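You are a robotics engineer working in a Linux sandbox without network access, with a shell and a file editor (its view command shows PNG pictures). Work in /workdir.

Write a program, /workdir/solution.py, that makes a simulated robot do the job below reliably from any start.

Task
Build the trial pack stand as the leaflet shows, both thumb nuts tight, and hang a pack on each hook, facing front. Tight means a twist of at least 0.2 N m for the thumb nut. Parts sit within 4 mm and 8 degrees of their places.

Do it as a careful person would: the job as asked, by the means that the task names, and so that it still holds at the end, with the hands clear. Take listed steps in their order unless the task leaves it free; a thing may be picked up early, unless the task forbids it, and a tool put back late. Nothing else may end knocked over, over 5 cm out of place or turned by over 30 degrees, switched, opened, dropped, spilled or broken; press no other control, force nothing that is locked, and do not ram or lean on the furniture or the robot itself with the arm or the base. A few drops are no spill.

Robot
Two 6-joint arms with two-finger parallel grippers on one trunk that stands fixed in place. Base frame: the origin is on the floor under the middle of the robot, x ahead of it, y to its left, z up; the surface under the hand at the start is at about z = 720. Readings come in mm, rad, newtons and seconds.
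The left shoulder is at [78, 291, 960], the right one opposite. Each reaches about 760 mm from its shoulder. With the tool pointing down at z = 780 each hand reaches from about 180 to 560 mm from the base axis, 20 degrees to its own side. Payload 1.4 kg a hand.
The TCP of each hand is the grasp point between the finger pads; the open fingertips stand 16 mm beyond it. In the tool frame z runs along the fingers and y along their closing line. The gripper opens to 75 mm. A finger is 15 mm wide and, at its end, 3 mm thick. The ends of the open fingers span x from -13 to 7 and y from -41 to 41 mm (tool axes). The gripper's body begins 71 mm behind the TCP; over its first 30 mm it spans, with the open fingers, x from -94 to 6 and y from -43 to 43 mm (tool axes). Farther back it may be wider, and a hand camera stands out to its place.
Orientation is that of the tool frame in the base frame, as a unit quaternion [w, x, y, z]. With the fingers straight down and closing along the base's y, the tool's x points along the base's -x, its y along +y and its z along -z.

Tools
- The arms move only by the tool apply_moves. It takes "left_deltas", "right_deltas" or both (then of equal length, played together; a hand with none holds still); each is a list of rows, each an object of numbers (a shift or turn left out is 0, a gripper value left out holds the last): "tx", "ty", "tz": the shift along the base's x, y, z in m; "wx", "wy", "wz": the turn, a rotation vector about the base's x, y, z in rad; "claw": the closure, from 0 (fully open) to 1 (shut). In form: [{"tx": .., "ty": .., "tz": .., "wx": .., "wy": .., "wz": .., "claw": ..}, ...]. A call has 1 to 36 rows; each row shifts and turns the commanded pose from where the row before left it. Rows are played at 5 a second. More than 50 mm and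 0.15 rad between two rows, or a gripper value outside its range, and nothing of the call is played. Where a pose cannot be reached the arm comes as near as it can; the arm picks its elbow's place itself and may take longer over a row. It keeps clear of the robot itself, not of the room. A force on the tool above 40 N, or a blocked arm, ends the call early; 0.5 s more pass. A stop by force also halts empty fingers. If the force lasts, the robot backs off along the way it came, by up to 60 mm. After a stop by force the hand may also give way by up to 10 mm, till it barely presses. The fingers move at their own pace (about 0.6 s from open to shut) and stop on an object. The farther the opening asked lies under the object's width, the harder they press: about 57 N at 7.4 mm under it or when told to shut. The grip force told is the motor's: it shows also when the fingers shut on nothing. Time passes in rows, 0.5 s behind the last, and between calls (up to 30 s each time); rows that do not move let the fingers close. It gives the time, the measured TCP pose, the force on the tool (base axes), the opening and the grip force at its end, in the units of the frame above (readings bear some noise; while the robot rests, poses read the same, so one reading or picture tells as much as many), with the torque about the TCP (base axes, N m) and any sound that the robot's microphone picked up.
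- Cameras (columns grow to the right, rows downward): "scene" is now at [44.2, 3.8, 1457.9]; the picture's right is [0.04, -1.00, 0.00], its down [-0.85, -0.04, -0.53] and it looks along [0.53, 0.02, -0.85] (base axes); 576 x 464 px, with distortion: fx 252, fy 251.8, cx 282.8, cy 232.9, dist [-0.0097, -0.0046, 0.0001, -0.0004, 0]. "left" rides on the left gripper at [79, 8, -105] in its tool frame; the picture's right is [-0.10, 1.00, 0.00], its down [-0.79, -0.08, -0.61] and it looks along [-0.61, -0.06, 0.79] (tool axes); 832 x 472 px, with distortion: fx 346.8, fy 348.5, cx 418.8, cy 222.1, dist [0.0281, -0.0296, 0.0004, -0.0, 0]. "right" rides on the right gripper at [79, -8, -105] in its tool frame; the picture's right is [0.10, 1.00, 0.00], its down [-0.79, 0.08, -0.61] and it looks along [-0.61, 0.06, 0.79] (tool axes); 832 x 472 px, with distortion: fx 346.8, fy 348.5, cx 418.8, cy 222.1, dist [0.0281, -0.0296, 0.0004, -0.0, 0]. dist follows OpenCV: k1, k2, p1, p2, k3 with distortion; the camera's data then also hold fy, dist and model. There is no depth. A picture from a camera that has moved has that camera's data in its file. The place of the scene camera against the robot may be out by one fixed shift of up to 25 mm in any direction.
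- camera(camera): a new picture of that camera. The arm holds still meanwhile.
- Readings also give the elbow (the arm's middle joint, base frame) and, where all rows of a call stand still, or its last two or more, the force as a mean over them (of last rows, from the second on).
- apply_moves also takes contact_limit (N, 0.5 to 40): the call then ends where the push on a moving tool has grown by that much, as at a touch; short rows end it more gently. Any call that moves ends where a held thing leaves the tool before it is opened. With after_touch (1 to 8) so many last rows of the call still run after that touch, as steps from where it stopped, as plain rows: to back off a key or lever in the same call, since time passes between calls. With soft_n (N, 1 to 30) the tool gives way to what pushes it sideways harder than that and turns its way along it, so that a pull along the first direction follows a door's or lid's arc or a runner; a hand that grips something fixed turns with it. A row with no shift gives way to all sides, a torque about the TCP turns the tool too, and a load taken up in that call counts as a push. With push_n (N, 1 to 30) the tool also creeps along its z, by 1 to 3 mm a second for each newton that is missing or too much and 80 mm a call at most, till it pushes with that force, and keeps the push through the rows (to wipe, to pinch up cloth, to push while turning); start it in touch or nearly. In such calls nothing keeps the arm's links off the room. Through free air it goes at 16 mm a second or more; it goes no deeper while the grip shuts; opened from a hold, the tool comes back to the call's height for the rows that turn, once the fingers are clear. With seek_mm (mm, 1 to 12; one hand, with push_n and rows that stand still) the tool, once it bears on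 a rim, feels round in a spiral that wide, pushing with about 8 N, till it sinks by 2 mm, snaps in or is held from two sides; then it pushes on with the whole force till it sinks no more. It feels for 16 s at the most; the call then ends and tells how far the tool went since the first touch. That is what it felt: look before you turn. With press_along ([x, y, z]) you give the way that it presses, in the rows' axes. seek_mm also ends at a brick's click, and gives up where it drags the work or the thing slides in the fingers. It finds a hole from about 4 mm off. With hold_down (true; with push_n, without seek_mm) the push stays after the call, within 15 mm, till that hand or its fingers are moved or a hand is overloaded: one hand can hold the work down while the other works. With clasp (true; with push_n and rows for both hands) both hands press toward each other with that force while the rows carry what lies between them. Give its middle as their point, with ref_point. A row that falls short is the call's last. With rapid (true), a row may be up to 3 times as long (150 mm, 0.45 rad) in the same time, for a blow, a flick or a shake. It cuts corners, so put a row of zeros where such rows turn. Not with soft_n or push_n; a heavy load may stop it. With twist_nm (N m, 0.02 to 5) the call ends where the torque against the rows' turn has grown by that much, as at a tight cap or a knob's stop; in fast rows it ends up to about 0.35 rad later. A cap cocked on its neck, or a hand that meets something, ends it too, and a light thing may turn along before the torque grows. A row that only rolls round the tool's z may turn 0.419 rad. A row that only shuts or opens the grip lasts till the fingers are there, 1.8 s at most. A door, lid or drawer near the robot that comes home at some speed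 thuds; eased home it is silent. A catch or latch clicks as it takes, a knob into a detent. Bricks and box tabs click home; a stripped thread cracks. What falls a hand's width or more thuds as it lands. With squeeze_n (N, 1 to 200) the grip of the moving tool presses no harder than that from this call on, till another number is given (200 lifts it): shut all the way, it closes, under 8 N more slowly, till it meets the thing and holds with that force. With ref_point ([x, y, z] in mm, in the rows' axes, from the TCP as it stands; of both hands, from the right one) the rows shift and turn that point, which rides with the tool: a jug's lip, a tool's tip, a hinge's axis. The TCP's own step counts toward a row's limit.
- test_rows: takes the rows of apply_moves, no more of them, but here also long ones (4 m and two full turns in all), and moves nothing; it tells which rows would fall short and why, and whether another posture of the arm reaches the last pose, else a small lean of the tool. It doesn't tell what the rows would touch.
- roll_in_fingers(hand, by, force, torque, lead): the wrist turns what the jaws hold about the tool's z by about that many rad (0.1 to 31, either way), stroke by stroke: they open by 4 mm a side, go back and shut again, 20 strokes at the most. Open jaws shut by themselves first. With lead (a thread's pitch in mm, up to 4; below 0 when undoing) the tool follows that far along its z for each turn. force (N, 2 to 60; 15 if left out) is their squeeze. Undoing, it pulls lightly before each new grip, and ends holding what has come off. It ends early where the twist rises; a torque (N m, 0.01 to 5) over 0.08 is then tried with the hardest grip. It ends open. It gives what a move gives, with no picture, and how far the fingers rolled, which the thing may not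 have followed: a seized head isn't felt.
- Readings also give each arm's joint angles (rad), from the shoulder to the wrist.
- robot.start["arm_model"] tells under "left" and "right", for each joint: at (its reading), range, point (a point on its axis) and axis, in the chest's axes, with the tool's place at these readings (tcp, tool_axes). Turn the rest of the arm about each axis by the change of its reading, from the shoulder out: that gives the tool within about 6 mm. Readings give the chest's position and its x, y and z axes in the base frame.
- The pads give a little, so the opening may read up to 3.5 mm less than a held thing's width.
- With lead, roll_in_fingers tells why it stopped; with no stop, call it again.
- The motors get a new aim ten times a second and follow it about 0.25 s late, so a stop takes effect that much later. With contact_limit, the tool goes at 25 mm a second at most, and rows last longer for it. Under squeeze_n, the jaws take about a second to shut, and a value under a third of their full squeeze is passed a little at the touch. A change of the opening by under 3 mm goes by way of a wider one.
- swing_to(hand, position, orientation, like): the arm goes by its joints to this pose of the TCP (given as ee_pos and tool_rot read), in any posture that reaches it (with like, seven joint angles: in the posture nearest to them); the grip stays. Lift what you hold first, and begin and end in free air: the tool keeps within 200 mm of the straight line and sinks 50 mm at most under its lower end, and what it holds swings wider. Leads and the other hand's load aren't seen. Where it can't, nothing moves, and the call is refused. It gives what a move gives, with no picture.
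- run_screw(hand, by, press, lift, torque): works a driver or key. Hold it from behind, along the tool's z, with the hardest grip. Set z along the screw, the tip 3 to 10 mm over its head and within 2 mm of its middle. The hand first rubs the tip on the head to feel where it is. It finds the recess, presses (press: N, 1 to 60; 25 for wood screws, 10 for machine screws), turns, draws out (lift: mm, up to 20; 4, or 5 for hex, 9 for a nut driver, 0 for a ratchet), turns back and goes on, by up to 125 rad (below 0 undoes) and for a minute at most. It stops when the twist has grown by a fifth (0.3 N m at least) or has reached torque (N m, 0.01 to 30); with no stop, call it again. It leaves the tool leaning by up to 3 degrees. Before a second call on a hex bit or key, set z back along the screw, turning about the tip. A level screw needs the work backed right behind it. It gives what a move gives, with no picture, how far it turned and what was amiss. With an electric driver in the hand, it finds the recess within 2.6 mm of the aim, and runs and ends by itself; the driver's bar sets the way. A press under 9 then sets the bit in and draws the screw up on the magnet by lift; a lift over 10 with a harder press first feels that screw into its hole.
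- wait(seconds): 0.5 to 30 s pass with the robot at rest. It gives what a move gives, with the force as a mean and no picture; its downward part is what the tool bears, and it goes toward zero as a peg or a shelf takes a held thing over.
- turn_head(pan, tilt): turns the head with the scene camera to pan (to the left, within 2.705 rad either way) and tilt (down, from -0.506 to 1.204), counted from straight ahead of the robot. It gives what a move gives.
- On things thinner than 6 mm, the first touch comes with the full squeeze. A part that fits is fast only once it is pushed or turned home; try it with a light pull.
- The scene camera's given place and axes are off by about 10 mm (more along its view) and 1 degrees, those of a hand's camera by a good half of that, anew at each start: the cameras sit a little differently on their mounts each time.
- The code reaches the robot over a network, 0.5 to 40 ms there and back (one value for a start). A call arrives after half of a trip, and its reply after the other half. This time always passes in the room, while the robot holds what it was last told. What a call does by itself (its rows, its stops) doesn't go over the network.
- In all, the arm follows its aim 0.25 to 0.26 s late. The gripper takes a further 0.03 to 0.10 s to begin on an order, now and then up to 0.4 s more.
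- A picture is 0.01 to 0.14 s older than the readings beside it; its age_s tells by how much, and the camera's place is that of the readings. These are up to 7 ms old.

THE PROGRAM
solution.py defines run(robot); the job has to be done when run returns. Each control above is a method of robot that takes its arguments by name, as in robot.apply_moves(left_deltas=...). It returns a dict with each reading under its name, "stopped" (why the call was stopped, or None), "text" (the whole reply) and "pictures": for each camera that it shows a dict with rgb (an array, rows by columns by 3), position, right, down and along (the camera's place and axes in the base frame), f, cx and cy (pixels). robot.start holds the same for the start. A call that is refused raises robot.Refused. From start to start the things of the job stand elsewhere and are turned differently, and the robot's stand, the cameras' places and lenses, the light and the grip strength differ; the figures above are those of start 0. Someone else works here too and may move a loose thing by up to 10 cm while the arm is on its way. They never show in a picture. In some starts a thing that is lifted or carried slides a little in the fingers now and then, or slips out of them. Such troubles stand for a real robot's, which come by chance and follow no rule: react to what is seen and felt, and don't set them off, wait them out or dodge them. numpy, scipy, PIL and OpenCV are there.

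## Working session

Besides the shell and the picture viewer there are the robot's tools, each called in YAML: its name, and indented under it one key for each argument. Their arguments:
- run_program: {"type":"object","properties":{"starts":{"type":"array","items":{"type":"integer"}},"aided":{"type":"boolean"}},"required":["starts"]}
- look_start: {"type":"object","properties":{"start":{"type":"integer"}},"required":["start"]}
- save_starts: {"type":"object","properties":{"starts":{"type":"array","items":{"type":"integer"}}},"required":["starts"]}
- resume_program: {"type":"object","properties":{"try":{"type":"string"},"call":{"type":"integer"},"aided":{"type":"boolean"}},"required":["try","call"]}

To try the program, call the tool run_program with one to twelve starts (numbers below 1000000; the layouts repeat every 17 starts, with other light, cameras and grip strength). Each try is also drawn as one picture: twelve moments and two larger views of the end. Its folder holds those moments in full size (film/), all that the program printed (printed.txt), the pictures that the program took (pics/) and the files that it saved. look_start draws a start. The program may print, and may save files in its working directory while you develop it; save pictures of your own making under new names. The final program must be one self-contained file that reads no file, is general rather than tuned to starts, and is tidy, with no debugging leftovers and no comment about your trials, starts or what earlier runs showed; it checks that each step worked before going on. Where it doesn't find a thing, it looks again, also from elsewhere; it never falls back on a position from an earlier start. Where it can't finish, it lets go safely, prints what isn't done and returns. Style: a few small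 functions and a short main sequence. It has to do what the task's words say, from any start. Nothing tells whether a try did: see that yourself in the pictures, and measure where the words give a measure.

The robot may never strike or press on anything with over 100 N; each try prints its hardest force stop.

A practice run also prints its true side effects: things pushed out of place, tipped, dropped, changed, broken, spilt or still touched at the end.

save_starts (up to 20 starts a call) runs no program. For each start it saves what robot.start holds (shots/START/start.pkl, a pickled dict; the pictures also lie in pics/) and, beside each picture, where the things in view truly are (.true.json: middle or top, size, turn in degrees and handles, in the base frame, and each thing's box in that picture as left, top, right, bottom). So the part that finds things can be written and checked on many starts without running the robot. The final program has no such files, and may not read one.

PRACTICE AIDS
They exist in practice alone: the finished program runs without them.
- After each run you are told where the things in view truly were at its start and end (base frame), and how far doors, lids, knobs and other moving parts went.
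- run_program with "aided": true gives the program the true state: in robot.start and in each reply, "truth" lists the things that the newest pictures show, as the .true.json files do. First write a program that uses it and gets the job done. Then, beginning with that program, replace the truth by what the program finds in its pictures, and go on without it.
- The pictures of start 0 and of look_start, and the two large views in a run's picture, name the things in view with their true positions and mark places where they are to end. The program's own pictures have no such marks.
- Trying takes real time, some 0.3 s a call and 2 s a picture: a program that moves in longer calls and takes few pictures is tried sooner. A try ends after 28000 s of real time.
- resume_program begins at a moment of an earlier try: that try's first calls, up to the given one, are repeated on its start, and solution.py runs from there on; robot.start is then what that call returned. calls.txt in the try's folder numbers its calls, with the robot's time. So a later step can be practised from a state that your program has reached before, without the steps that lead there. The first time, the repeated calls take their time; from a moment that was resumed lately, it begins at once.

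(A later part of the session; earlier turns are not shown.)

```bash
cd /workdir; ls; ls dev runs; wc -l dev/*.py; cat dev/k0.py
```

```text
dev
pics
runs
shots
solution.py
start0
dev:
g1.pkl
g1.py
g2.py
g3.pkl
g3.py
g4.py
g5.py
g6.py
g7.py
geo.py
head0.py
k0.py
lay.py
mont.py
shapes0.py
v0.py
x1.py

runs:
002_start1
003_start1
004_start1
004_start8
005_start13
   16 dev/g1.py
   26 dev/g2.py
   31 dev/g3.py
   22 dev/g4.py
   19 dev/g5.py
   54 dev/g6.py
   34 dev/g7.py
   46 dev/geo.py
   23 dev/head0.py
   56 dev/k0.py
    9 dev/lay.py
   19 dev/mont.py
   31 dev/shapes0.py
  120 dev/v0.py
   30 dev/x1.py
  536 total
import numpy as np, cv2, pickle, os
from scipy.spatial.transform import Rotation as Rot
SIDE={'left':1,'right':-1}
def pose(R=np.eye(3),p=(0,0,0)):
    T=np.eye(4);T[:3,:3]=R;T[:3,3]=p;return T
def rx(a): c,s=np.cos(a),np.sin(a); return np.array([[1,0,0],[0,c,-s],[0,s,c]])
def ry(a): c,s=np.cos(a),np.sin(a); return np.array([[c,0,s],[0,1,0],[-s,0,c]])
def rz(a): c,s=np.cos(a),np.sin(a); return np.array([[c,-s,0],[s,c,0],[0,0,1]])
def inv(T): return pose(T[:3,:3].T,-T[:3,:3].T@T[:3,3])
def rv(R): return Rot.from_matrix(R[:3,:3]).as_rotvec()
def quat2R(q): return Rot.from_quat([q[1],q[2],q[3],q[0]]).as_matrix()
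DOWN=np.diag([-1.,1,-1]); D=np.pi/180
LO=np.array([-2.5,-1.53,0.035,-1.535,-1.53,-2.059]);HI=np.array([2.5,2.05,3.05,1.535,1.53,2.059])
def canon(h,q):
    s=SIDE[h]; return np.array([-s*q[0],q[1],q[3],q[4],-s*(q[5]-np.pi/2),-s*q[6]])
def fk(h,a):
    A=rz(a[0]); t=np.cumsum(a[1:4])-[0,0.2402,0]; L=np.array([264,252.2,74])
    R=A@ry(t[2])@rx(a[4])@rz(a[5])
    W=np.array([60,300*SIDE[h],960])+A@[20+L@np.sin(t),0,L@np.cos(t)]
    return pose(R,W+R@[44,0,166.3])
def ik(h,T):
    R=T[:3,:3];W=T[:3,3]-R@[44,0,166.3]-[60,300*SIDE[h],960]
    az=np.arctan2(W[1],W[0]);M=rz(-az)@R
    b=-np.arcsin(M[1,2]);ph=np.arctan2(M[0,2],M[2,2])%(2*np.pi);c=np.arctan2(M[1,0],M[1,1])
    r=np.hypot(W[0],W[1])-20-74*np.sin(ph);z=W[2]-74*np.cos(ph)
    k=(r*r+z*z-264**2-252.2**2)/(2*264*252.2)
    if abs(k)>1: return None
    e=np.arccos(k);q2=np.arctan2(r,z)-np.arctan2(252.2*np.sin(e),264+252.2*np.cos(e))
    return np.array([az,q2,e+.2402,ph-q2-e-.2402,b,c])
def margin(h,T):
    a=ik(h,T)
    if a is None: return -1
    return min((a-LO).min(),(HI-a).min(),a[2]-.2402-.2)
def rdpose(r,h): return pose(quat2R(r[h+'_tool_rot']),r[h+'_ee_pos'])
class X:
    def __init__(s,robot):
        s.r=robot; s.last=robot.start; s.log=[]
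        s.cmd={h:rdpose(robot.start,h) for h in SIDE}
    def rows(s,A,B,claw=None,step=35,turn=.13):
        d=B[:3,3]-A[:3,3]; w=rv(B[:3,:3]@A[:3,:3].T)
        n=int(max(np.linalg.norm(d)/step,np.linalg.norm(w)/turn))+1
        row=dict(tx=d[0]/n/1e3,ty=d[1]/n/1e3,tz=d[2]/n/1e3,wx=w[0]/n,wy=w[1]/n,wz=w[2]/n)
        if claw is not None: row['claw']=claw
        return [row]*n
    def move(s,h,T,claw=None,step=35,quiet=False,tail=0,**kw):
        rows=s.rows(s.cmd[h],T,claw,step)+[{}]*tail
        for i in range(0,len(rows),36): r=s.r.apply_moves(**{h+'_deltas':rows[i:i+36]},**kw)
        s.cmd[h]=T.copy(); s.last=r; M=rdpose(r,h)
        if not quiet: print(h,T[:3,3].round(1),'err',(M-T)[:3,3].round(1),(rv(M[:3,:3]@T[:3,:3].T)/D).round(2),r['stopped'],'F',r[h+'_ft_force'],'w',r[h+'_width'],r[h+'_grasp_force'])
        if r['stopped'] or np.linalg.norm((M-T)[:3,3])>15: s.cmd[h]=M
        return r
    def pic(s,c,tag=''):
        p=s.r.camera(camera=c)['pictures'][c]
        s.log.append(dict(cam=c,tag=tag,pic=p,read={k:v for k,v in s.last.items() if k not in('pictures','text')},cmd={h:s.cmd[h].copy() for h in SIDE}))
        return p
    def save(s): pickle.dump(s.log,open('log.pkl','wb'))
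```

```bash
cd /workdir; cat dev/v0.py; cat dev/geo.py; cat dev/shapes0.py
```

```text
from k0 import *
from scipy.spatial import ConvexHull
def apply(T,X): return np.asarray(X,float)@T[:3,:3].T+T[:3,3]
def twist(x): return pose(Rot.from_rotvec(x[3:6]).as_matrix(),x[:3])
def untwist(T): return np.r_[T[:3,3],rv(T)]
def rect(x0,x1,y0,y1): return np.array([[x0,y0],[x1,y0],[x1,y1],[x0,y1]],float)
def disc(r,x=0,y=0,n=24):
    a=np.arange(n)*2*np.pi/n; return np.c_[x+r*np.cos(a),y+r*np.sin(a)]
class Shape:
    def __init__(s,step=4.):
        s.step=step;s.solids=[];s.corners=[];s.rows=[]
    def edge(s,a,b,n1,n2,smooth=False,step=None):
        L=np.linalg.norm(b-a);k=max(1,int(L/(step or s.step)+.37))
        for t in (np.arange(k)+.5)/k: s.rows.append(np.r_[a+t*(b-a),(b-a)/L,n1,n2,smooth])
    def loop(s,xy,z,T=np.eye(4),step=None):
        P=apply(T,np.c_[xy,np.full(len(xy),z)])
        for a,b in zip(P,np.roll(P,-1,0)): s.edge(a,b,T[:3,2],T[:3,2],step=step)
    def prism(s,xy,z0,z1,T=np.eye(4),ends=(1,1),sides=True,step=None):
        n=len(xy);A=apply(T,np.c_[xy,np.full(n,z0)]);B=apply(T,np.c_[xy,np.full(n,z1)]);up=T[:3,2]
        N=np.cross(np.roll(A,-1,0)-A,up);N/=np.linalg.norm(N,axis=1)[:,None]
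        s.solids.append(np.vstack([np.c_[N,-(N*A).sum(1)],np.r_[up,-up@B[0]],np.r_[-up,up@A[0]]]));s.corners.append(np.vstack([A,B]))
        for i in range(n):
            j=(i+1)%n
            if ends[0]: s.edge(A[i],A[j],N[i],-up,step=step)
            if ends[1]: s.edge(B[i],B[j],N[i],up,step=step)
            if sides: s.edge(A[j],B[j],N[i],N[j],N[i]@N[j]>.8,step=step)
    def hull(s,P):
        s.solids.append(np.unique(ConvexHull(P).equations.round(5),axis=0));s.corners.append(np.array(P,float))
    def done(s):
        E=np.array(s.rows).reshape(-1,13);s.P,s.T,s.N1,s.N2,s.smooth=E[:,:3],E[:,3:6],E[:,6:9],E[:,9:12],E[:,12]>0
        s.planes=np.vstack(s.solids);s.first=np.cumsum([0]+[len(p) for p in s.solids[:-1]])
        return s
    def hides(s,eye,X,grow=-.2):
        a=s.planes[:,:3]@eye+s.planes[:,3]-grow;d=(X-eye)@s.planes[:,:3].T
        t=-a/np.where(np.abs(d)<1e-9,1e-9,d)
        enter=np.maximum.reduceat(np.where(d<0,t,0),s.first,1);leave=np.minimum.reduceat(np.where(d>=0,t,1),s.first,1)
        return (enter<leave).any(1)
    def facing(s,eye):
        v=eye-s.P;v/=np.linalg.norm(v,axis=1)[:,None];a=(v*s.N1).sum(1);b=(v*s.N2).sum(1)
        i=np.flatnonzero(np.where(s.smooth,a*b<0,(a>.03)|(b>.03)))
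        return i[~s.hides(eye,s.P[i])]
class View:
    def __init__(s,pic):
        s.rgb=pic['rgb'];s.img=cv2.GaussianBlur(pic['rgb'].astype(np.float32),(0,0),.6)
        s.f=np.array([pic['f'],pic['fy']]);s.c=np.array([pic['cx'],pic['cy']]);s.dist=np.array(pic['dist'],float)
        U,_,V=np.linalg.svd(np.c_[pic['right'],pic['down'],pic['along']])
        s.told=pose(U@V,pic['position']);s.T=s.told.copy();s.h,s.w=s.rgb.shape[:2];s.mask=None
    def project(s,X):
        u=X[...,:2]/np.maximum(X[...,2:],1);r=np.minimum((u*u).sum(-1,keepdims=True),2.2);k=s.dist
        x,y=u[...,:1],u[...,1:]
        u=u*(1+k[0]*r+k[1]*r*r)+np.concatenate([2*k[2]*x*y+k[3]*(r+2*x*x),k[2]*(r+2*y*y)+2*k[3]*x*y],-1)
        return u*s.f+s.c
    def rays(s,uv):
        uv=np.asarray(uv,float);X=np.concatenate([(uv-s.c)/s.f,np.ones(uv.shape[:-1]+(1,))],-1)
        for _ in range(5): X[...,:2]+=(uv-s.project(X))/s.f
        return X
    def on_plane(s,uv,z):
        d=s.rays(uv)@s.T[:3,:3].T;return s.T[:3,3]+d*((z-s.T[2,3])/d[...,2:])
    def sample(s,uv):
        m=uv.reshape(len(uv),-1,2).astype(np.float32)
        return cv2.remap(s.img,m,None,cv2.INTER_LINEAR,borderMode=cv2.BORDER_REPLICATE).reshape(uv.shape[:-1]+(3,))
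def visible(view,shape,C,others=()):
    i=shape.facing(inv(C)[:3,3]);X=apply(C,shape.P[i]);uv=view.project(X)
    ok=(X[:,2]>20)&(uv>4).all(1)&(uv<[view.w-5,view.h-5]).all(1)
    if view.mask is not None: ok[ok]=view.mask[uv[ok,1].astype(int),uv[ok,0].astype(int)]==0
    for o,Co in others:
        if ok.any(): B=inv(Co);ok[ok]=~o.hides(B[:3,3],apply(B,X[ok]))
    return i[ok]
def match(view,shape,C,i,reach):
    X=apply(C,shape.P[i]);uv=view.project(X);t=view.project(X+.1*shape.T[i]@C[:3,:3].T)-uv
    t/=np.linalg.norm(t,axis=1)[:,None]+1e-9;n=t[:,::-1]*[-1,1]
    R=int(reach)+2;o=np.arange(-R,R+1)
    pr=view.sample(uv[:,None,None]+o[None,:,None,None]*n[:,None,None]+np.arange(-2,3)[None,None,:,None]*t[:,None,None]).mean(2)
    g=np.linalg.norm(pr[:,2:]-pr[:,:-2],axis=2)/np.sqrt(3)
    m=g[:,1:-1];peak=(m>g[:,:-2])&(m>=g[:,2:])
    st=m*m/(m*m+8**2)
    sc=peak*st*np.exp(-.5*(o[2:-2]/(.7*reach))**2)
    k=sc.argmax(1);r=np.arange(len(k));a,b,c=g[r,k],g[r,k+1],g[r,k+2]
    off=o[2:-2][k]+np.clip(.5*(a-c)/np.minimum(a-2*b+c,-1e-6),-.5,.5)
    return uv+n*off[:,None],n,(st*peak)[r,k]
def fit(pairs,sigma,reaches=(12,8,5,3,2),x=None):
    """pairs(x)-> list of (view,shape,C,others)"""
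    sigma=np.array(sigma,float);x=np.zeros(len(sigma)) if x is None else x.copy()
    for reach in reaches:
        M=[]
        for v,s,C,oth in pairs(x):
            i=visible(v,s,C,oth);M.append((i,)+match(v,s,C,i,reach) if len(i) else (i,np.zeros((0,2)),np.zeros((0,2)),np.zeros(0)))
        w0=np.concatenate([m[3] for m in M])
        def res(x): return np.concatenate([((v.project(apply(C,s.P[m[0]]))-m[1])*m[2]).sum(1) for (v,s,C,_),m in zip(pairs(x),M)])
        r0=res(x);J=np.stack([(res(x+np.eye(len(x))[k]*sigma[k]*1e-3)-r0)/1e-3 for k in range(len(x))],1)
        z=x/sigma;d=np.zeros(len(x))
        for it in range(8):
            r=r0+J@d;c=max(.5,reach*.5*.8**it);w=w0/(1+(r/c)**2)**2/max(1.5,c*2)**2
            H=J.T@(J*w[:,None]);d=d-np.linalg.solve(H+np.eye(len(x)),J.T@(w*r)+z+d)
        x=x+d*sigma
    r=r0+J@d
    return x,dict(H=H/np.outer(sigma,sigma),score=(w0*np.exp(-.5*r**2)).sum()/max(len(r),1),n=len(r),rms=np.sqrt((w*r*r).sum()/max(w.sum(),1e-9)))
def draw(view,items,scale=2,crop=None,gamma=.7):
    a=view.rgb.astype(float);im=(255*np.clip(a/np.percentile(a,99.5),0,1)**gamma).astype(np.uint8)
    im=cv2.resize(im,None,fx=scale,fy=scale,interpolation=cv2.INTER_CUBIC)
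    for s,C,oth in items:
        i=visible(view,s,C,oth)
        for p in (view.project(apply(C,s.P[i]))+.5)*scale-.5: cv2.circle(im,(int(p[0]*16),int(p[1]*16)),14,(0,255,0),-1,cv2.LINE_AA,4)
    if crop is not None: im=im[max(0,int(crop[1]*scale)):int(crop[3]*scale),max(0,int(crop[0]*scale)):int(crop[2]*scale)]
    return im[::-1,::-1] if view.w==832 else im
def sheet(ims,cols,name='/tmp/a.png'):
    h=max(i.shape[0] for i in ims);w=max(i.shape[1] for i in ims);W=np.zeros((h*((len(ims)+cols-1)//cols),w*cols,3),np.uint8)
    for k,i in enumerate(ims):
        W[k//cols*h:k//cols*h+i.shape[0],k%cols*w:k%cols*w+i.shape[1]]=i
        cv2.putText(W,str(k),(k%cols*w+3,k//cols*h+14),0,.5,(255,255,0),1)
    cv2.imwrite(name,W[...,::-1])
def zoom(rgb,x0,y0,x1,y1,sc,gamma=.7,grid=20):
    a=rgb.astype(float);im=(255*np.clip(a/np.percentile(a,99.5),0,1)**gamma).astype(np.uint8)[y0:y1,x0:x1]
    im=cv2.resize(im,None,fx=sc,fy=sc,interpolation=cv2.INTER_CUBIC)
    for x in range(-(-x0//grid)*grid,x1,grid):
        X=int((x-x0+.5)*sc);cv2.putText(im,str(x),(X-12,12),0,.4,(255,255,0),1)
        for y in range(-(-y0//grid)*grid,y1,grid): cv2.drawMarker(im,(X,int((y-y0+.5)*sc)),(0,255,255),cv2.MARKER_CROSS,3)
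    for y in range(-(-y0//grid)*grid,y1,grid): cv2.putText(im,str(y),(0,int((y-y0+.5)*sc)+4),0,.4,(255,255,0),1)
    return im
np.set_printoptions(precision=2,suppress=True,linewidth=200)
from v0 import *
def static_mask(pics):
    A=np.stack([p['rgb'].mean(2) for p in pics]); m=(np.percentile(A,90,axis=0)<.42*np.percentile(A,97)).astype(np.uint8)
    n,lab=cv2.connectedComponents(m); m=(lab==lab[460,416]).astype(np.uint8)
    return cv2.dilate(m,np.ones((9,9),np.uint8))
def crude_mask(h):
    m=np.zeros((472,832),np.uint8)
    P=np.array([[325,145],[350,145],[350,400],[400,400],[400,355],[485,355],[495,140],[530,140],[700,280],[770,370],[700,472],[140,472],[110,370],[290,170]])
    if h=='right': P=np.array([[838-x,y] for x,y in P]);P[:,1]+=0
    cv2.fillPoly(m,[P],1);return m
def geo_fit(obs,build,p0,free,reaches=(4,3,2,2),sig=(30,30,30,.2,.2,.2)):
    """obs: list of [view,C,others]; every view has its own pose"""
    p=dict(p0)
    for reach in reaches:
        s=build(**p);sp=[build(**{**p,k:p[k]+1e-3}) for k in free]
        Hg=np.eye(len(free))/25;bg=np.zeros(len(free));keep=[]
        for o in obs:
            v,C,oth=o;i=visible(v,s,C,oth)
            if len(i)<10: keep.append(None);continue
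            q,n,w0=match(v,s,C,i,reach)
            res=lambda s,C:((v.project(apply(C,s.P[i]))-q)*n).sum(1)
            r=res(s,C);Jp=np.stack([(res(s,C@twist(np.eye(6)[k]*1e-4))-r)/1e-4 for k in range(6)],1)
            Jg=np.stack([(res(t,C)-r)/1e-3 for t in sp],1);w=w0/(1+(r/(reach/2))**2)**2
            A=np.linalg.inv(Jp.T@(Jp*w[:,None])+np.diag(1/np.square(sig)));Bm=Jp.T@(Jg*w[:,None]);b=Jp.T@(w*r)
            Hg+=Jg.T@(Jg*w[:,None])-Bm.T@A@Bm;bg+=Jg.T@(w*r)-Bm.T@A@b;keep.append((A,Bm,b,np.sqrt((w*r*r).sum()/w.sum())))
        d=-np.linalg.solve(Hg,bg)
        for k,e in zip(free,d): p[k]+=e
        for o,kp in zip(obs,keep):
            if kp: o[1]=o[1]@twist(-kp[0]@(kp[2]+kp[1]@d))
    sd=np.sqrt(np.diag(np.linalg.inv(Hg)))
    print(' '.join(f'{k}={p[k]:.2f}({e:.2f})' for k,e in zip(free,sd)),'rms',np.mean([k[3] for k in keep if k]).round(2))
    return p
def base(t=6,sx=122,sy=30,so=10.5,si=7.5,sh=38,lx=100,l0=-55,l1=-28,lz=0,hx=140,hy=60):
    s=Shape(5.3)
    s.prism(rect(-hx,hx,-hy,hy),0,t)
    s.loop(rect(-lx,lx,l0,l1),t+lz+.01)
    for x in(-sx,sx):
        s.prism(rect(x-so,x+so,sy-so,sy+so),t,sh,step=3.1);s.loop(rect(x-si,x+si,sy-si,sy+si),sh+.01,step=3.1)
    return s.done()
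def multi(v,s,C,others=(),tries=30,sig=(6,6,6,.03,.03,.03),seed=0):
    rng=np.random.default_rng(seed);out=[];sig=np.array(sig)
    for k in range(tries):
        x,info=fit(lambda x:[(v,s,twist(x)@C,others)],sig*2,(14,8,4,2),x=rng.normal(size=6)*sig*(k>0))
        out.append((info['score']*info['n'],twist(x)@C,info))
        if info['score']>.6: break
    return max(out,key=lambda o:o[0])[1:]
from geo import *
def holder(t=10,hx=75,hy=85,ry_=-5,rt=3,rx_=72,rh=45,px=40,py=60,co=12,ci=8.5,ch=25):
    s=Shape(6.3);s.prism(rect(-hx,hx,-hy,hy),0,t);s.prism(rect(-rx_,rx_,ry_-rt,ry_+rt),t,rh)
    for x in(-px,px): s.prism(rect(x-co,x+co,py-co,py+co),t,ch,step=3.1);s.loop(rect(x-ci,x+ci,py-ci,py+ci),ch+.01,step=3.1)
    return s.done()
def rod(s,a,b,r,**k):
    a=np.array(a,float);d=np.array(b)-a;L=np.linalg.norm(d);d/=L;x=np.array([1.,0,0])
    s.prism(disc(r,n=16),0,L,pose(np.c_[x,np.cross(d,x),d],a),**k)
def hook(w=10,f=6,b=6,top=3,fz=-22,bz=-16,rz_=-14,r=2,y1=-54,y2=-62.5,z2=-9,th=2):
    s=Shape(2.6);T=pose(np.array([[0,0,1],[1,0,0],[0,1,0.]]))
    s.prism(rect(-w,w,-f,-f+th),fz,top,ends=(1,0));s.prism(rect(-w,w,b-th,b),bz,top,ends=(1,0));s.prism(rect(-w,w,-f,b),0,top,ends=(0,1),sides=False)
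    rod(s,[0,-f,rz_],[0,y1,rz_],r,ends=(0,0));rod(s,[0,y1,rz_],[0,y2,z2],r,ends=(0,1))
    return s.done()
def post(w=7,L=130,r=3,H=158):
    s=Shape(4.3);s.prism(rect(-w,w,-w,w),0,L);s.prism(disc(r,n=16),L,H,ends=(0,1),step=2.7);return s.done()
def nut(r=13.5,h=16):
    s=Shape(2.3);s.prism(disc(r,n=32),0,h);return s.done()
def bar(t=3,h=20,e=122,r=9,ri=3.6,eh=20,k=66,g=15,kw=3,kh=3):
    s=Shape(5.3);s.prism(rect(-e+r-.5,e-r+.5,-t,t),0,h,sides=False)
    for x in(-e,e): s.prism(disc(r,x),0,eh,step=2.7);s.loop(disc(ri,x,n=12),eh+.01)
    for x in(-k,0,k):
        for d in(-g,g): s.prism(np.array([[x+d-kw,h],[x+d+kw,h],[x+d,h+kh]]),-t,t,pose(rx(np.pi/2)),step=2.3)
    return s.done()
def pack(w=24,t=10,h=66,H=94,tt=1,tw=24,hw=11,h0=72,h1=87,c=3,lw=20,f0=18,f1=60):
    s=Shape(4.3);s.prism(rect(-w,w,-t,t),0,h);T=pose(rx(np.pi/2))
    s.prism(np.array([[-tw,h],[tw,h],[tw,H-c],[tw-c,H],[-tw+c,H],[-tw,H-c]]),-tt,tt,T)
    for T in(T,pose(rz(np.pi)@rx(np.pi/2))): s.loop(np.array([[-hw,h0],[hw,h0],[0,h1]]),tt+.01,T,step=2.7)
    s.loop(rect(-lw,lw,f0,f1),t+.01,pose(rx(np.pi/2)))
    return s.done()
import inspect
def defaults(f): return {k:v.default for k,v in inspect.signature(f).parameters.items()}
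```

```bash
cd /workdir; cat dev/x1.py; cat dev/g6.py; cat dev/g7.py; cat dev/mont.py; cat dev/lay.py
```

```text
def apply(T,X): return np.asarray(X,float)@T[:3,:3].T+T[:3,3]
GP=np.array([[x,y,z] for x in(-13,7) for y in(-41,41) for z in(16,-10)]+[[x,y,z] for x in(-94,-44,6) for y in(-75,-25,25,75) for z in(-65,-100)]+[[x,y,-35] for x in(-50,7) for y in(-55,55)]+[[x,y,z] for x in(60,105) for y in(-30,30) for z in(-90,-130)]+[[x,y,z] for x in(-80,-8) for y in(-36,36) for z in(-140,-200)],float)
def clear(T,things):
    P=apply(T,GP);d=P[:,2].min()-720
    for t in things:
        if 'size' not in t: continue
        Q=np.abs(apply(inv(pose(rz(t['yaw']*D),t['centre'])),P))-np.array(t['size'])/2
        d=min(d,np.linalg.norm(np.maximum(Q,0),axis=1).min())
    return d
def things_of(robot):
    return robot.start['truth']
def look(x,h,c,az,el,dist,things,tag,up=975,u=-.36):
    for dd in (0,15,30,50):
      for daz in (0,15,-15,30,-30):
        a=np.arcsin(u);pitch=(90-el)*D+a
        R=rz((az+daz)*D)@ry(-pitch)@DOWN
        p=c-R@np.array([np.sin(a),0,np.cos(a)])*(dist+dd)-R@[79,0,-105];T=pose(R,p);U=pose(R,[p[0],p[1],max(p[2],925)])
        if margin(h,T)>.05 and margin(h,U)>.02 and clear(T,things)>22 and clear(U,things)>22:
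            V=x.cmd[h].copy();V[2,3]=max(V[2,3],925);x.move(h,V,quiet=True)
            a0,a1=ik(h,V),ik(h,U);rows=[];P=V
            n=int(np.abs(a1-a0).max()/.09)+1
            for t in np.arange(1,n+1)/n:
                Q=fk(h,a0+(a1-a0)*t);rows+=x.rows(P,Q,step=49,turn=.149);P=Q
            for i in range(0,len(rows),36): x.r.apply_moves(**{h+'_deltas':rows[i:i+36]})
            x.cmd[h]=U;r=x.move(h,T,quiet=True,tail=1)
            if r['stopped']: print(tag,r['stopped'])
            x.pic(h,tag);return True
    print('no view',tag,az,el)
def rise(x,h):
    V=x.cmd[h].copy();V[2,3]=max(V[2,3],925);x.move(h,V,quiet=True)
from shapes0 import *
from scipy.optimize import least_squares
L=pickle.load(open('../runs/005_start13/log.pkl','rb'))
ZO=np.array([14,0,-14,-20,-35,-48,-56.])
ZI=np.array([14,6,-2,-15,-30.])
def finger(yo,xi,yi,zt):
    s=Shape(2.1);up=np.array([1.,0,0])
    O=np.c_[np.full(len(ZO),6.),yo,ZO];I=np.c_[xi,yi,ZI]
    for P in(O,I):
        for a,b in zip(P[:-1],P[1:]):
            k=5
            for t in(np.arange(k)+.5)/k: s.rows.append(np.r_[a+t*(b-a),(b-a)/np.linalg.norm(b-a),up,up,0])
    for y in(.9,1.4,1.9): s.rows.append(np.r_[6,y,zt,0,1,0,up,up,0])
    s.hull(np.array([[-500,0,0],[-501,0,0],[-500,1,0],[-500,0,1.]]))
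    return s.done()
nO,nI=len(ZO),len(ZI)
def unpack(g): 
    return [finger(g[k*nO:(k+1)*nO],g[2*nO:2*nO+nI],g[2*nO+nI:2*nO+2*nI],g[-1]) for k in(0,1)]
def place(h,k,w):
    sg=SIDE[h]*(1 if k==0 else -1);return pose(np.diag([1.,sg,1]),[0,sg*w/2,0])
g=np.r_[[2.5,5.5,8,10,17,23,26],[2.5,5.5,8,10,17,23,26],[2,-7,-15,-30,-48],np.zeros(nI),14.]
obs=[(l['cam'],View(l['pic']),l['read'][l['cam']+'_width']) for l in L if l['tag']=='fingers' and l['read'][l['cam']+'_width']>5]
M={h:inv(rdpose(l['read'],h))@View(l['pic']).told for l in L for h in SIDE if l['cam']==h and l['tag']=='fingers'}
C={}
for h in SIDE:
    best=[];rng=np.random.default_rng(0);F=unpack(g)
    for t in range(40):
        x,info=fit(lambda x:[(v,F[k],inv(M[h])@twist(x)@place(h,k,w),()) for hh,v,w in obs if hh==h for k in(0,1)],[10,10,10,.01,.01,.01],(20,12,8,5,3),x=np.r_[rng.normal(size=3)*6,0,0,0])
        best.append((info['score'],x))
    sc,x=max(best,key=lambda b:b[0]);print(h,sc,x);C[h]=x
z=np.r_[C['left'],C['right'],g];g0=g.copy()
for reach in(8,6,4,3,2,2):
    F=unpack(z[12:]);Ms=[]
    def CC(z,h,k,w): return inv(M[h])@twist(z[:6] if h=='left' else z[6:12])@place(h,k,w)
    for h,v,w in obs:
        for k in(0,1):
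            c=CC(z,h,k,w);uv=v.project(apply(c,F[k].P));i=np.flatnonzero(uv[:,1]<405);Ms.append((h,v,w,k,i)+match(v,F[k],c,i,reach))
    def f(z):
        F=unpack(z[12:]);return np.concatenate([((v.project(apply(CC(z,h,k,w),F[k].P[i]))-q)*n).sum(1)*np.sqrt(w0) for h,v,w,k,i,q,n,w0 in Ms]+[(z[12:]-g0)/np.r_[np.full(2*nO+nI,8),np.full(nI,.5),.1]*.3,z[3:6]/.01*.3,z[9:12]/.01*.3])
    r=least_squares(f,z,loss='cauchy',f_scale=reach/4,x_scale='jac',max_nfev=10);z=r.x
print(np.median(np.abs(r.fun)),z[:12].reshape(2,6)/[1,1,1,D,D,D]);g=z[12:];print(g[:nO],g[nO:2*nO],g[2*nO:2*nO+nI],g[2*nO+nI:])
F=unpack(g)
sheet([draw(v,[(F[k],CC(z,h,k,w),()) for k in(0,1)],1.5,(100,150,740,472)) for h,v,w in [obs[i] for i in(0,4,5,9)]],2)
out=[]
for s in range(17):
    d=pickle.load(open(f'../shots/{s}/start.pkl','rb'))
    for h in SIDE:
        v=View(d['pictures'][h]);Mh=inv(rdpose(d,h))@v.told;rng=np.random.default_rng(0);best=[];v.mask=np.zeros((472,832),np.uint8);v.mask[410:]=1
        for t in range(25):
            x,info=fit(lambda x:[(v,F[k],inv(Mh)@twist(x)@place(h,k,d[h+'_width']),()) for k in(0,1)],[10,10,10,.01,.01,.01],(20,12,8,5,3,2),x=np.r_[rng.normal(size=3)*5,0,0,0])
            best.append((info['score'],x))
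        sc,x=max(best,key=lambda b:b[0]);out.append(np.r_[sc,untwist(inv(Mh)@inv(twist(x))@Mh)[:3],x[:3],x[3:]/D])
out=np.array(out)
for k in(0,1): print(out[k::2].mean(0),out[k::2].std(0),out[k::2,0].min())
from shapes0 import *
from scipy.optimize import least_squares
G=pickle.load(open('g1.pkl','rb'))
s=base(t=5,sx=122,sy=30,so=10.6,si=7.4,sh=35,lx=100,l0=-55.1,l1=-28.8,lz=.3)
def grav(a):
    t=np.cumsum(a[1:4])-[0,0.2402,0];s=np.sin(t);ph=t[2];z=np.sin(ph)*np.cos(a[4])
    return np.array([0,s[0]*.264*2.6+s[1]*.252*1.6+s[2]*.074*1.0+z*.06,s[1]*.252*1.6+s[2]*.074+z*.06,s[2]*.074+z*.06,np.cos(ph)*np.sin(a[4])*.06,0])*9.81
k=0;out=[]
for run in('004_start8','004_start1'):
  L=pickle.load(open(f'../runs/{run}/log.pkl','rb'))
  for h in SIDE:
    ls=[l for l in L if l['cam']==h and l['tag']=='base'];g=[]
    Ms=np.array([untwist(inv(rdpose(l['read'],h))@View(l['pic']).told) for l in ls]);M=twist(Ms.mean(0))
    Mq=np.array([untwist(inv(fk(h,canon(h,l['read'][h+'_joint angles'])))@View(l['pic']).told) for l in ls])
    print(run,h,'mount',Ms.mean(0)/[1,1,1,1,1,1],'sd',Ms.std(0)/[1,1,1,D,D,D],'byjoints',Mq.std(0)/[1,1,1,D,D,D])
    E=np.array([ik(h,l['cmd'][h])-ik(h,View(l['pic']).told@inv(M)) for l in ls])/D
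    dA=np.sign(np.diff([ik(h,l['cmd'][h]) for l in ls],axis=0));dA=np.vstack([dA[:1]*0,dA])
    print('  bias',E.mean(0),'dead',(E*dA)[1:].mean(0),'rest',(E-E.mean(0)-dA*(E*dA)[1:].mean(0))[1:].std(0))
    for l,sg in zip(ls,dA):
        e=G[k];k+=1;v=View(l['pic']);v.mask=crude_mask(h)
        x,info=fit(lambda x:[(v,s,e[0]@twist(x),())],[9,9,9,.1,.1,.1],(4,3,2,2))
        if info['score']>.6: g.append((e[0]@twist(x),ik(h,v.told@inv(M)),np.linalg.cholesky(np.linalg.inv(np.linalg.inv(info['H'])*.25+np.diag([.1**2]*3+[5e-4**2]*3))).T,sg))
    B=e[5]
    for mode in(0,1,2):
      def f(x,show=False):
        r=[]
        for C,a,Hh,sg in g:
            T=fk(h,a+x[:6]+(mode>0)*x[15:21]*grav(a)+(mode>1)*x[21:27]*sg)@M@twist(x[6:12]);Bx=B@twist([x[12],x[13],0,0,0,x[14]])
            d=untwist(inv(C)@inv(T)@Bx)
            r.append(d/[1,1,1,D,D,D] if show else Hh@d)
        if show: return np.array(r)
        return np.r_[np.ravel(r),x[:6]/.04,x[6:9]/5,x[9:12]/.01,x[12:14]/.5,x[14]/.005,x[15:21]/.02,x[21:]/.01]
      r=least_squares(f,np.zeros(27),loss='soft_l1',x_scale='jac');x=r.x
      print('  off',x[:6]/D,'k',x[15:21]/D,'bl',x[21:]/D,'cost',round(r.cost),'res',1.48*np.median(np.abs(f(x,1)),0))
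import sys
from PIL import Image, ImageDraw
import numpy as np
# mont.py cols scale files...   (hand pictures turned 180)
cols=int(sys.argv[1]); sc=float(sys.argv[2]); fs=sys.argv[3:]
ims=[]
for f in fs:
    im=Image.open(f).convert('RGB')
    if im.size==(832,472): im=im.rotate(180)
    a=np.asarray(im).astype(float)
    a=255*np.clip(a/np.percentile(a,99.5),0,1)**0.75
    im=Image.fromarray(a.astype(np.uint8))
    im=im.resize((int(im.width*sc),int(im.height*sc)),Image.LANCZOS)
    ImageDraw.Draw(im).text((3,3),'/'.join(f.split('/')[-3:]),fill=(255,255,0))
    ims.append(im)
w=max(i.width for i in ims);h=max(i.height for i in ims)
W=Image.new('RGB',(w*cols,h*((len(ims)+cols-1)//cols)))
for i,im in enumerate(ims): W.paste(im,((i%cols)*w,(i//cols)*h))
W.save('/tmp/a.png')
import json,pickle,sys
for s in map(int,sys.argv[1:]):
    things={}
    for c in ['scene','left','right']:
        for t in json.load(open(f'shots/{s}/pics/000_{c}.true.json'))['things']:
            things[(t['name'],tuple(t['centre']))]=t
    d=pickle.load(open(f'shots/{s}/start.pkl','rb'))
    print('==',s,d['left_ee_pos'],d['right_ee_pos'],d['head pan, tilt'])
    print('  '+'; '.join(f"{t['name'].replace('display ','').replace('stand ','').replace('thumb ','').replace(' pack','').replace(' bottle','B').replace('parts ','')} {int(t['centre'][0])},{int(t['centre'][1])},{int(t['centre'][2])} y{t.get('yaw')}"+(f" t{t['tilt']}" if t.get('tilt',0)>2 else '') for k,t in sorted(things.items()) if 'bottle' not in t['name']))
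```

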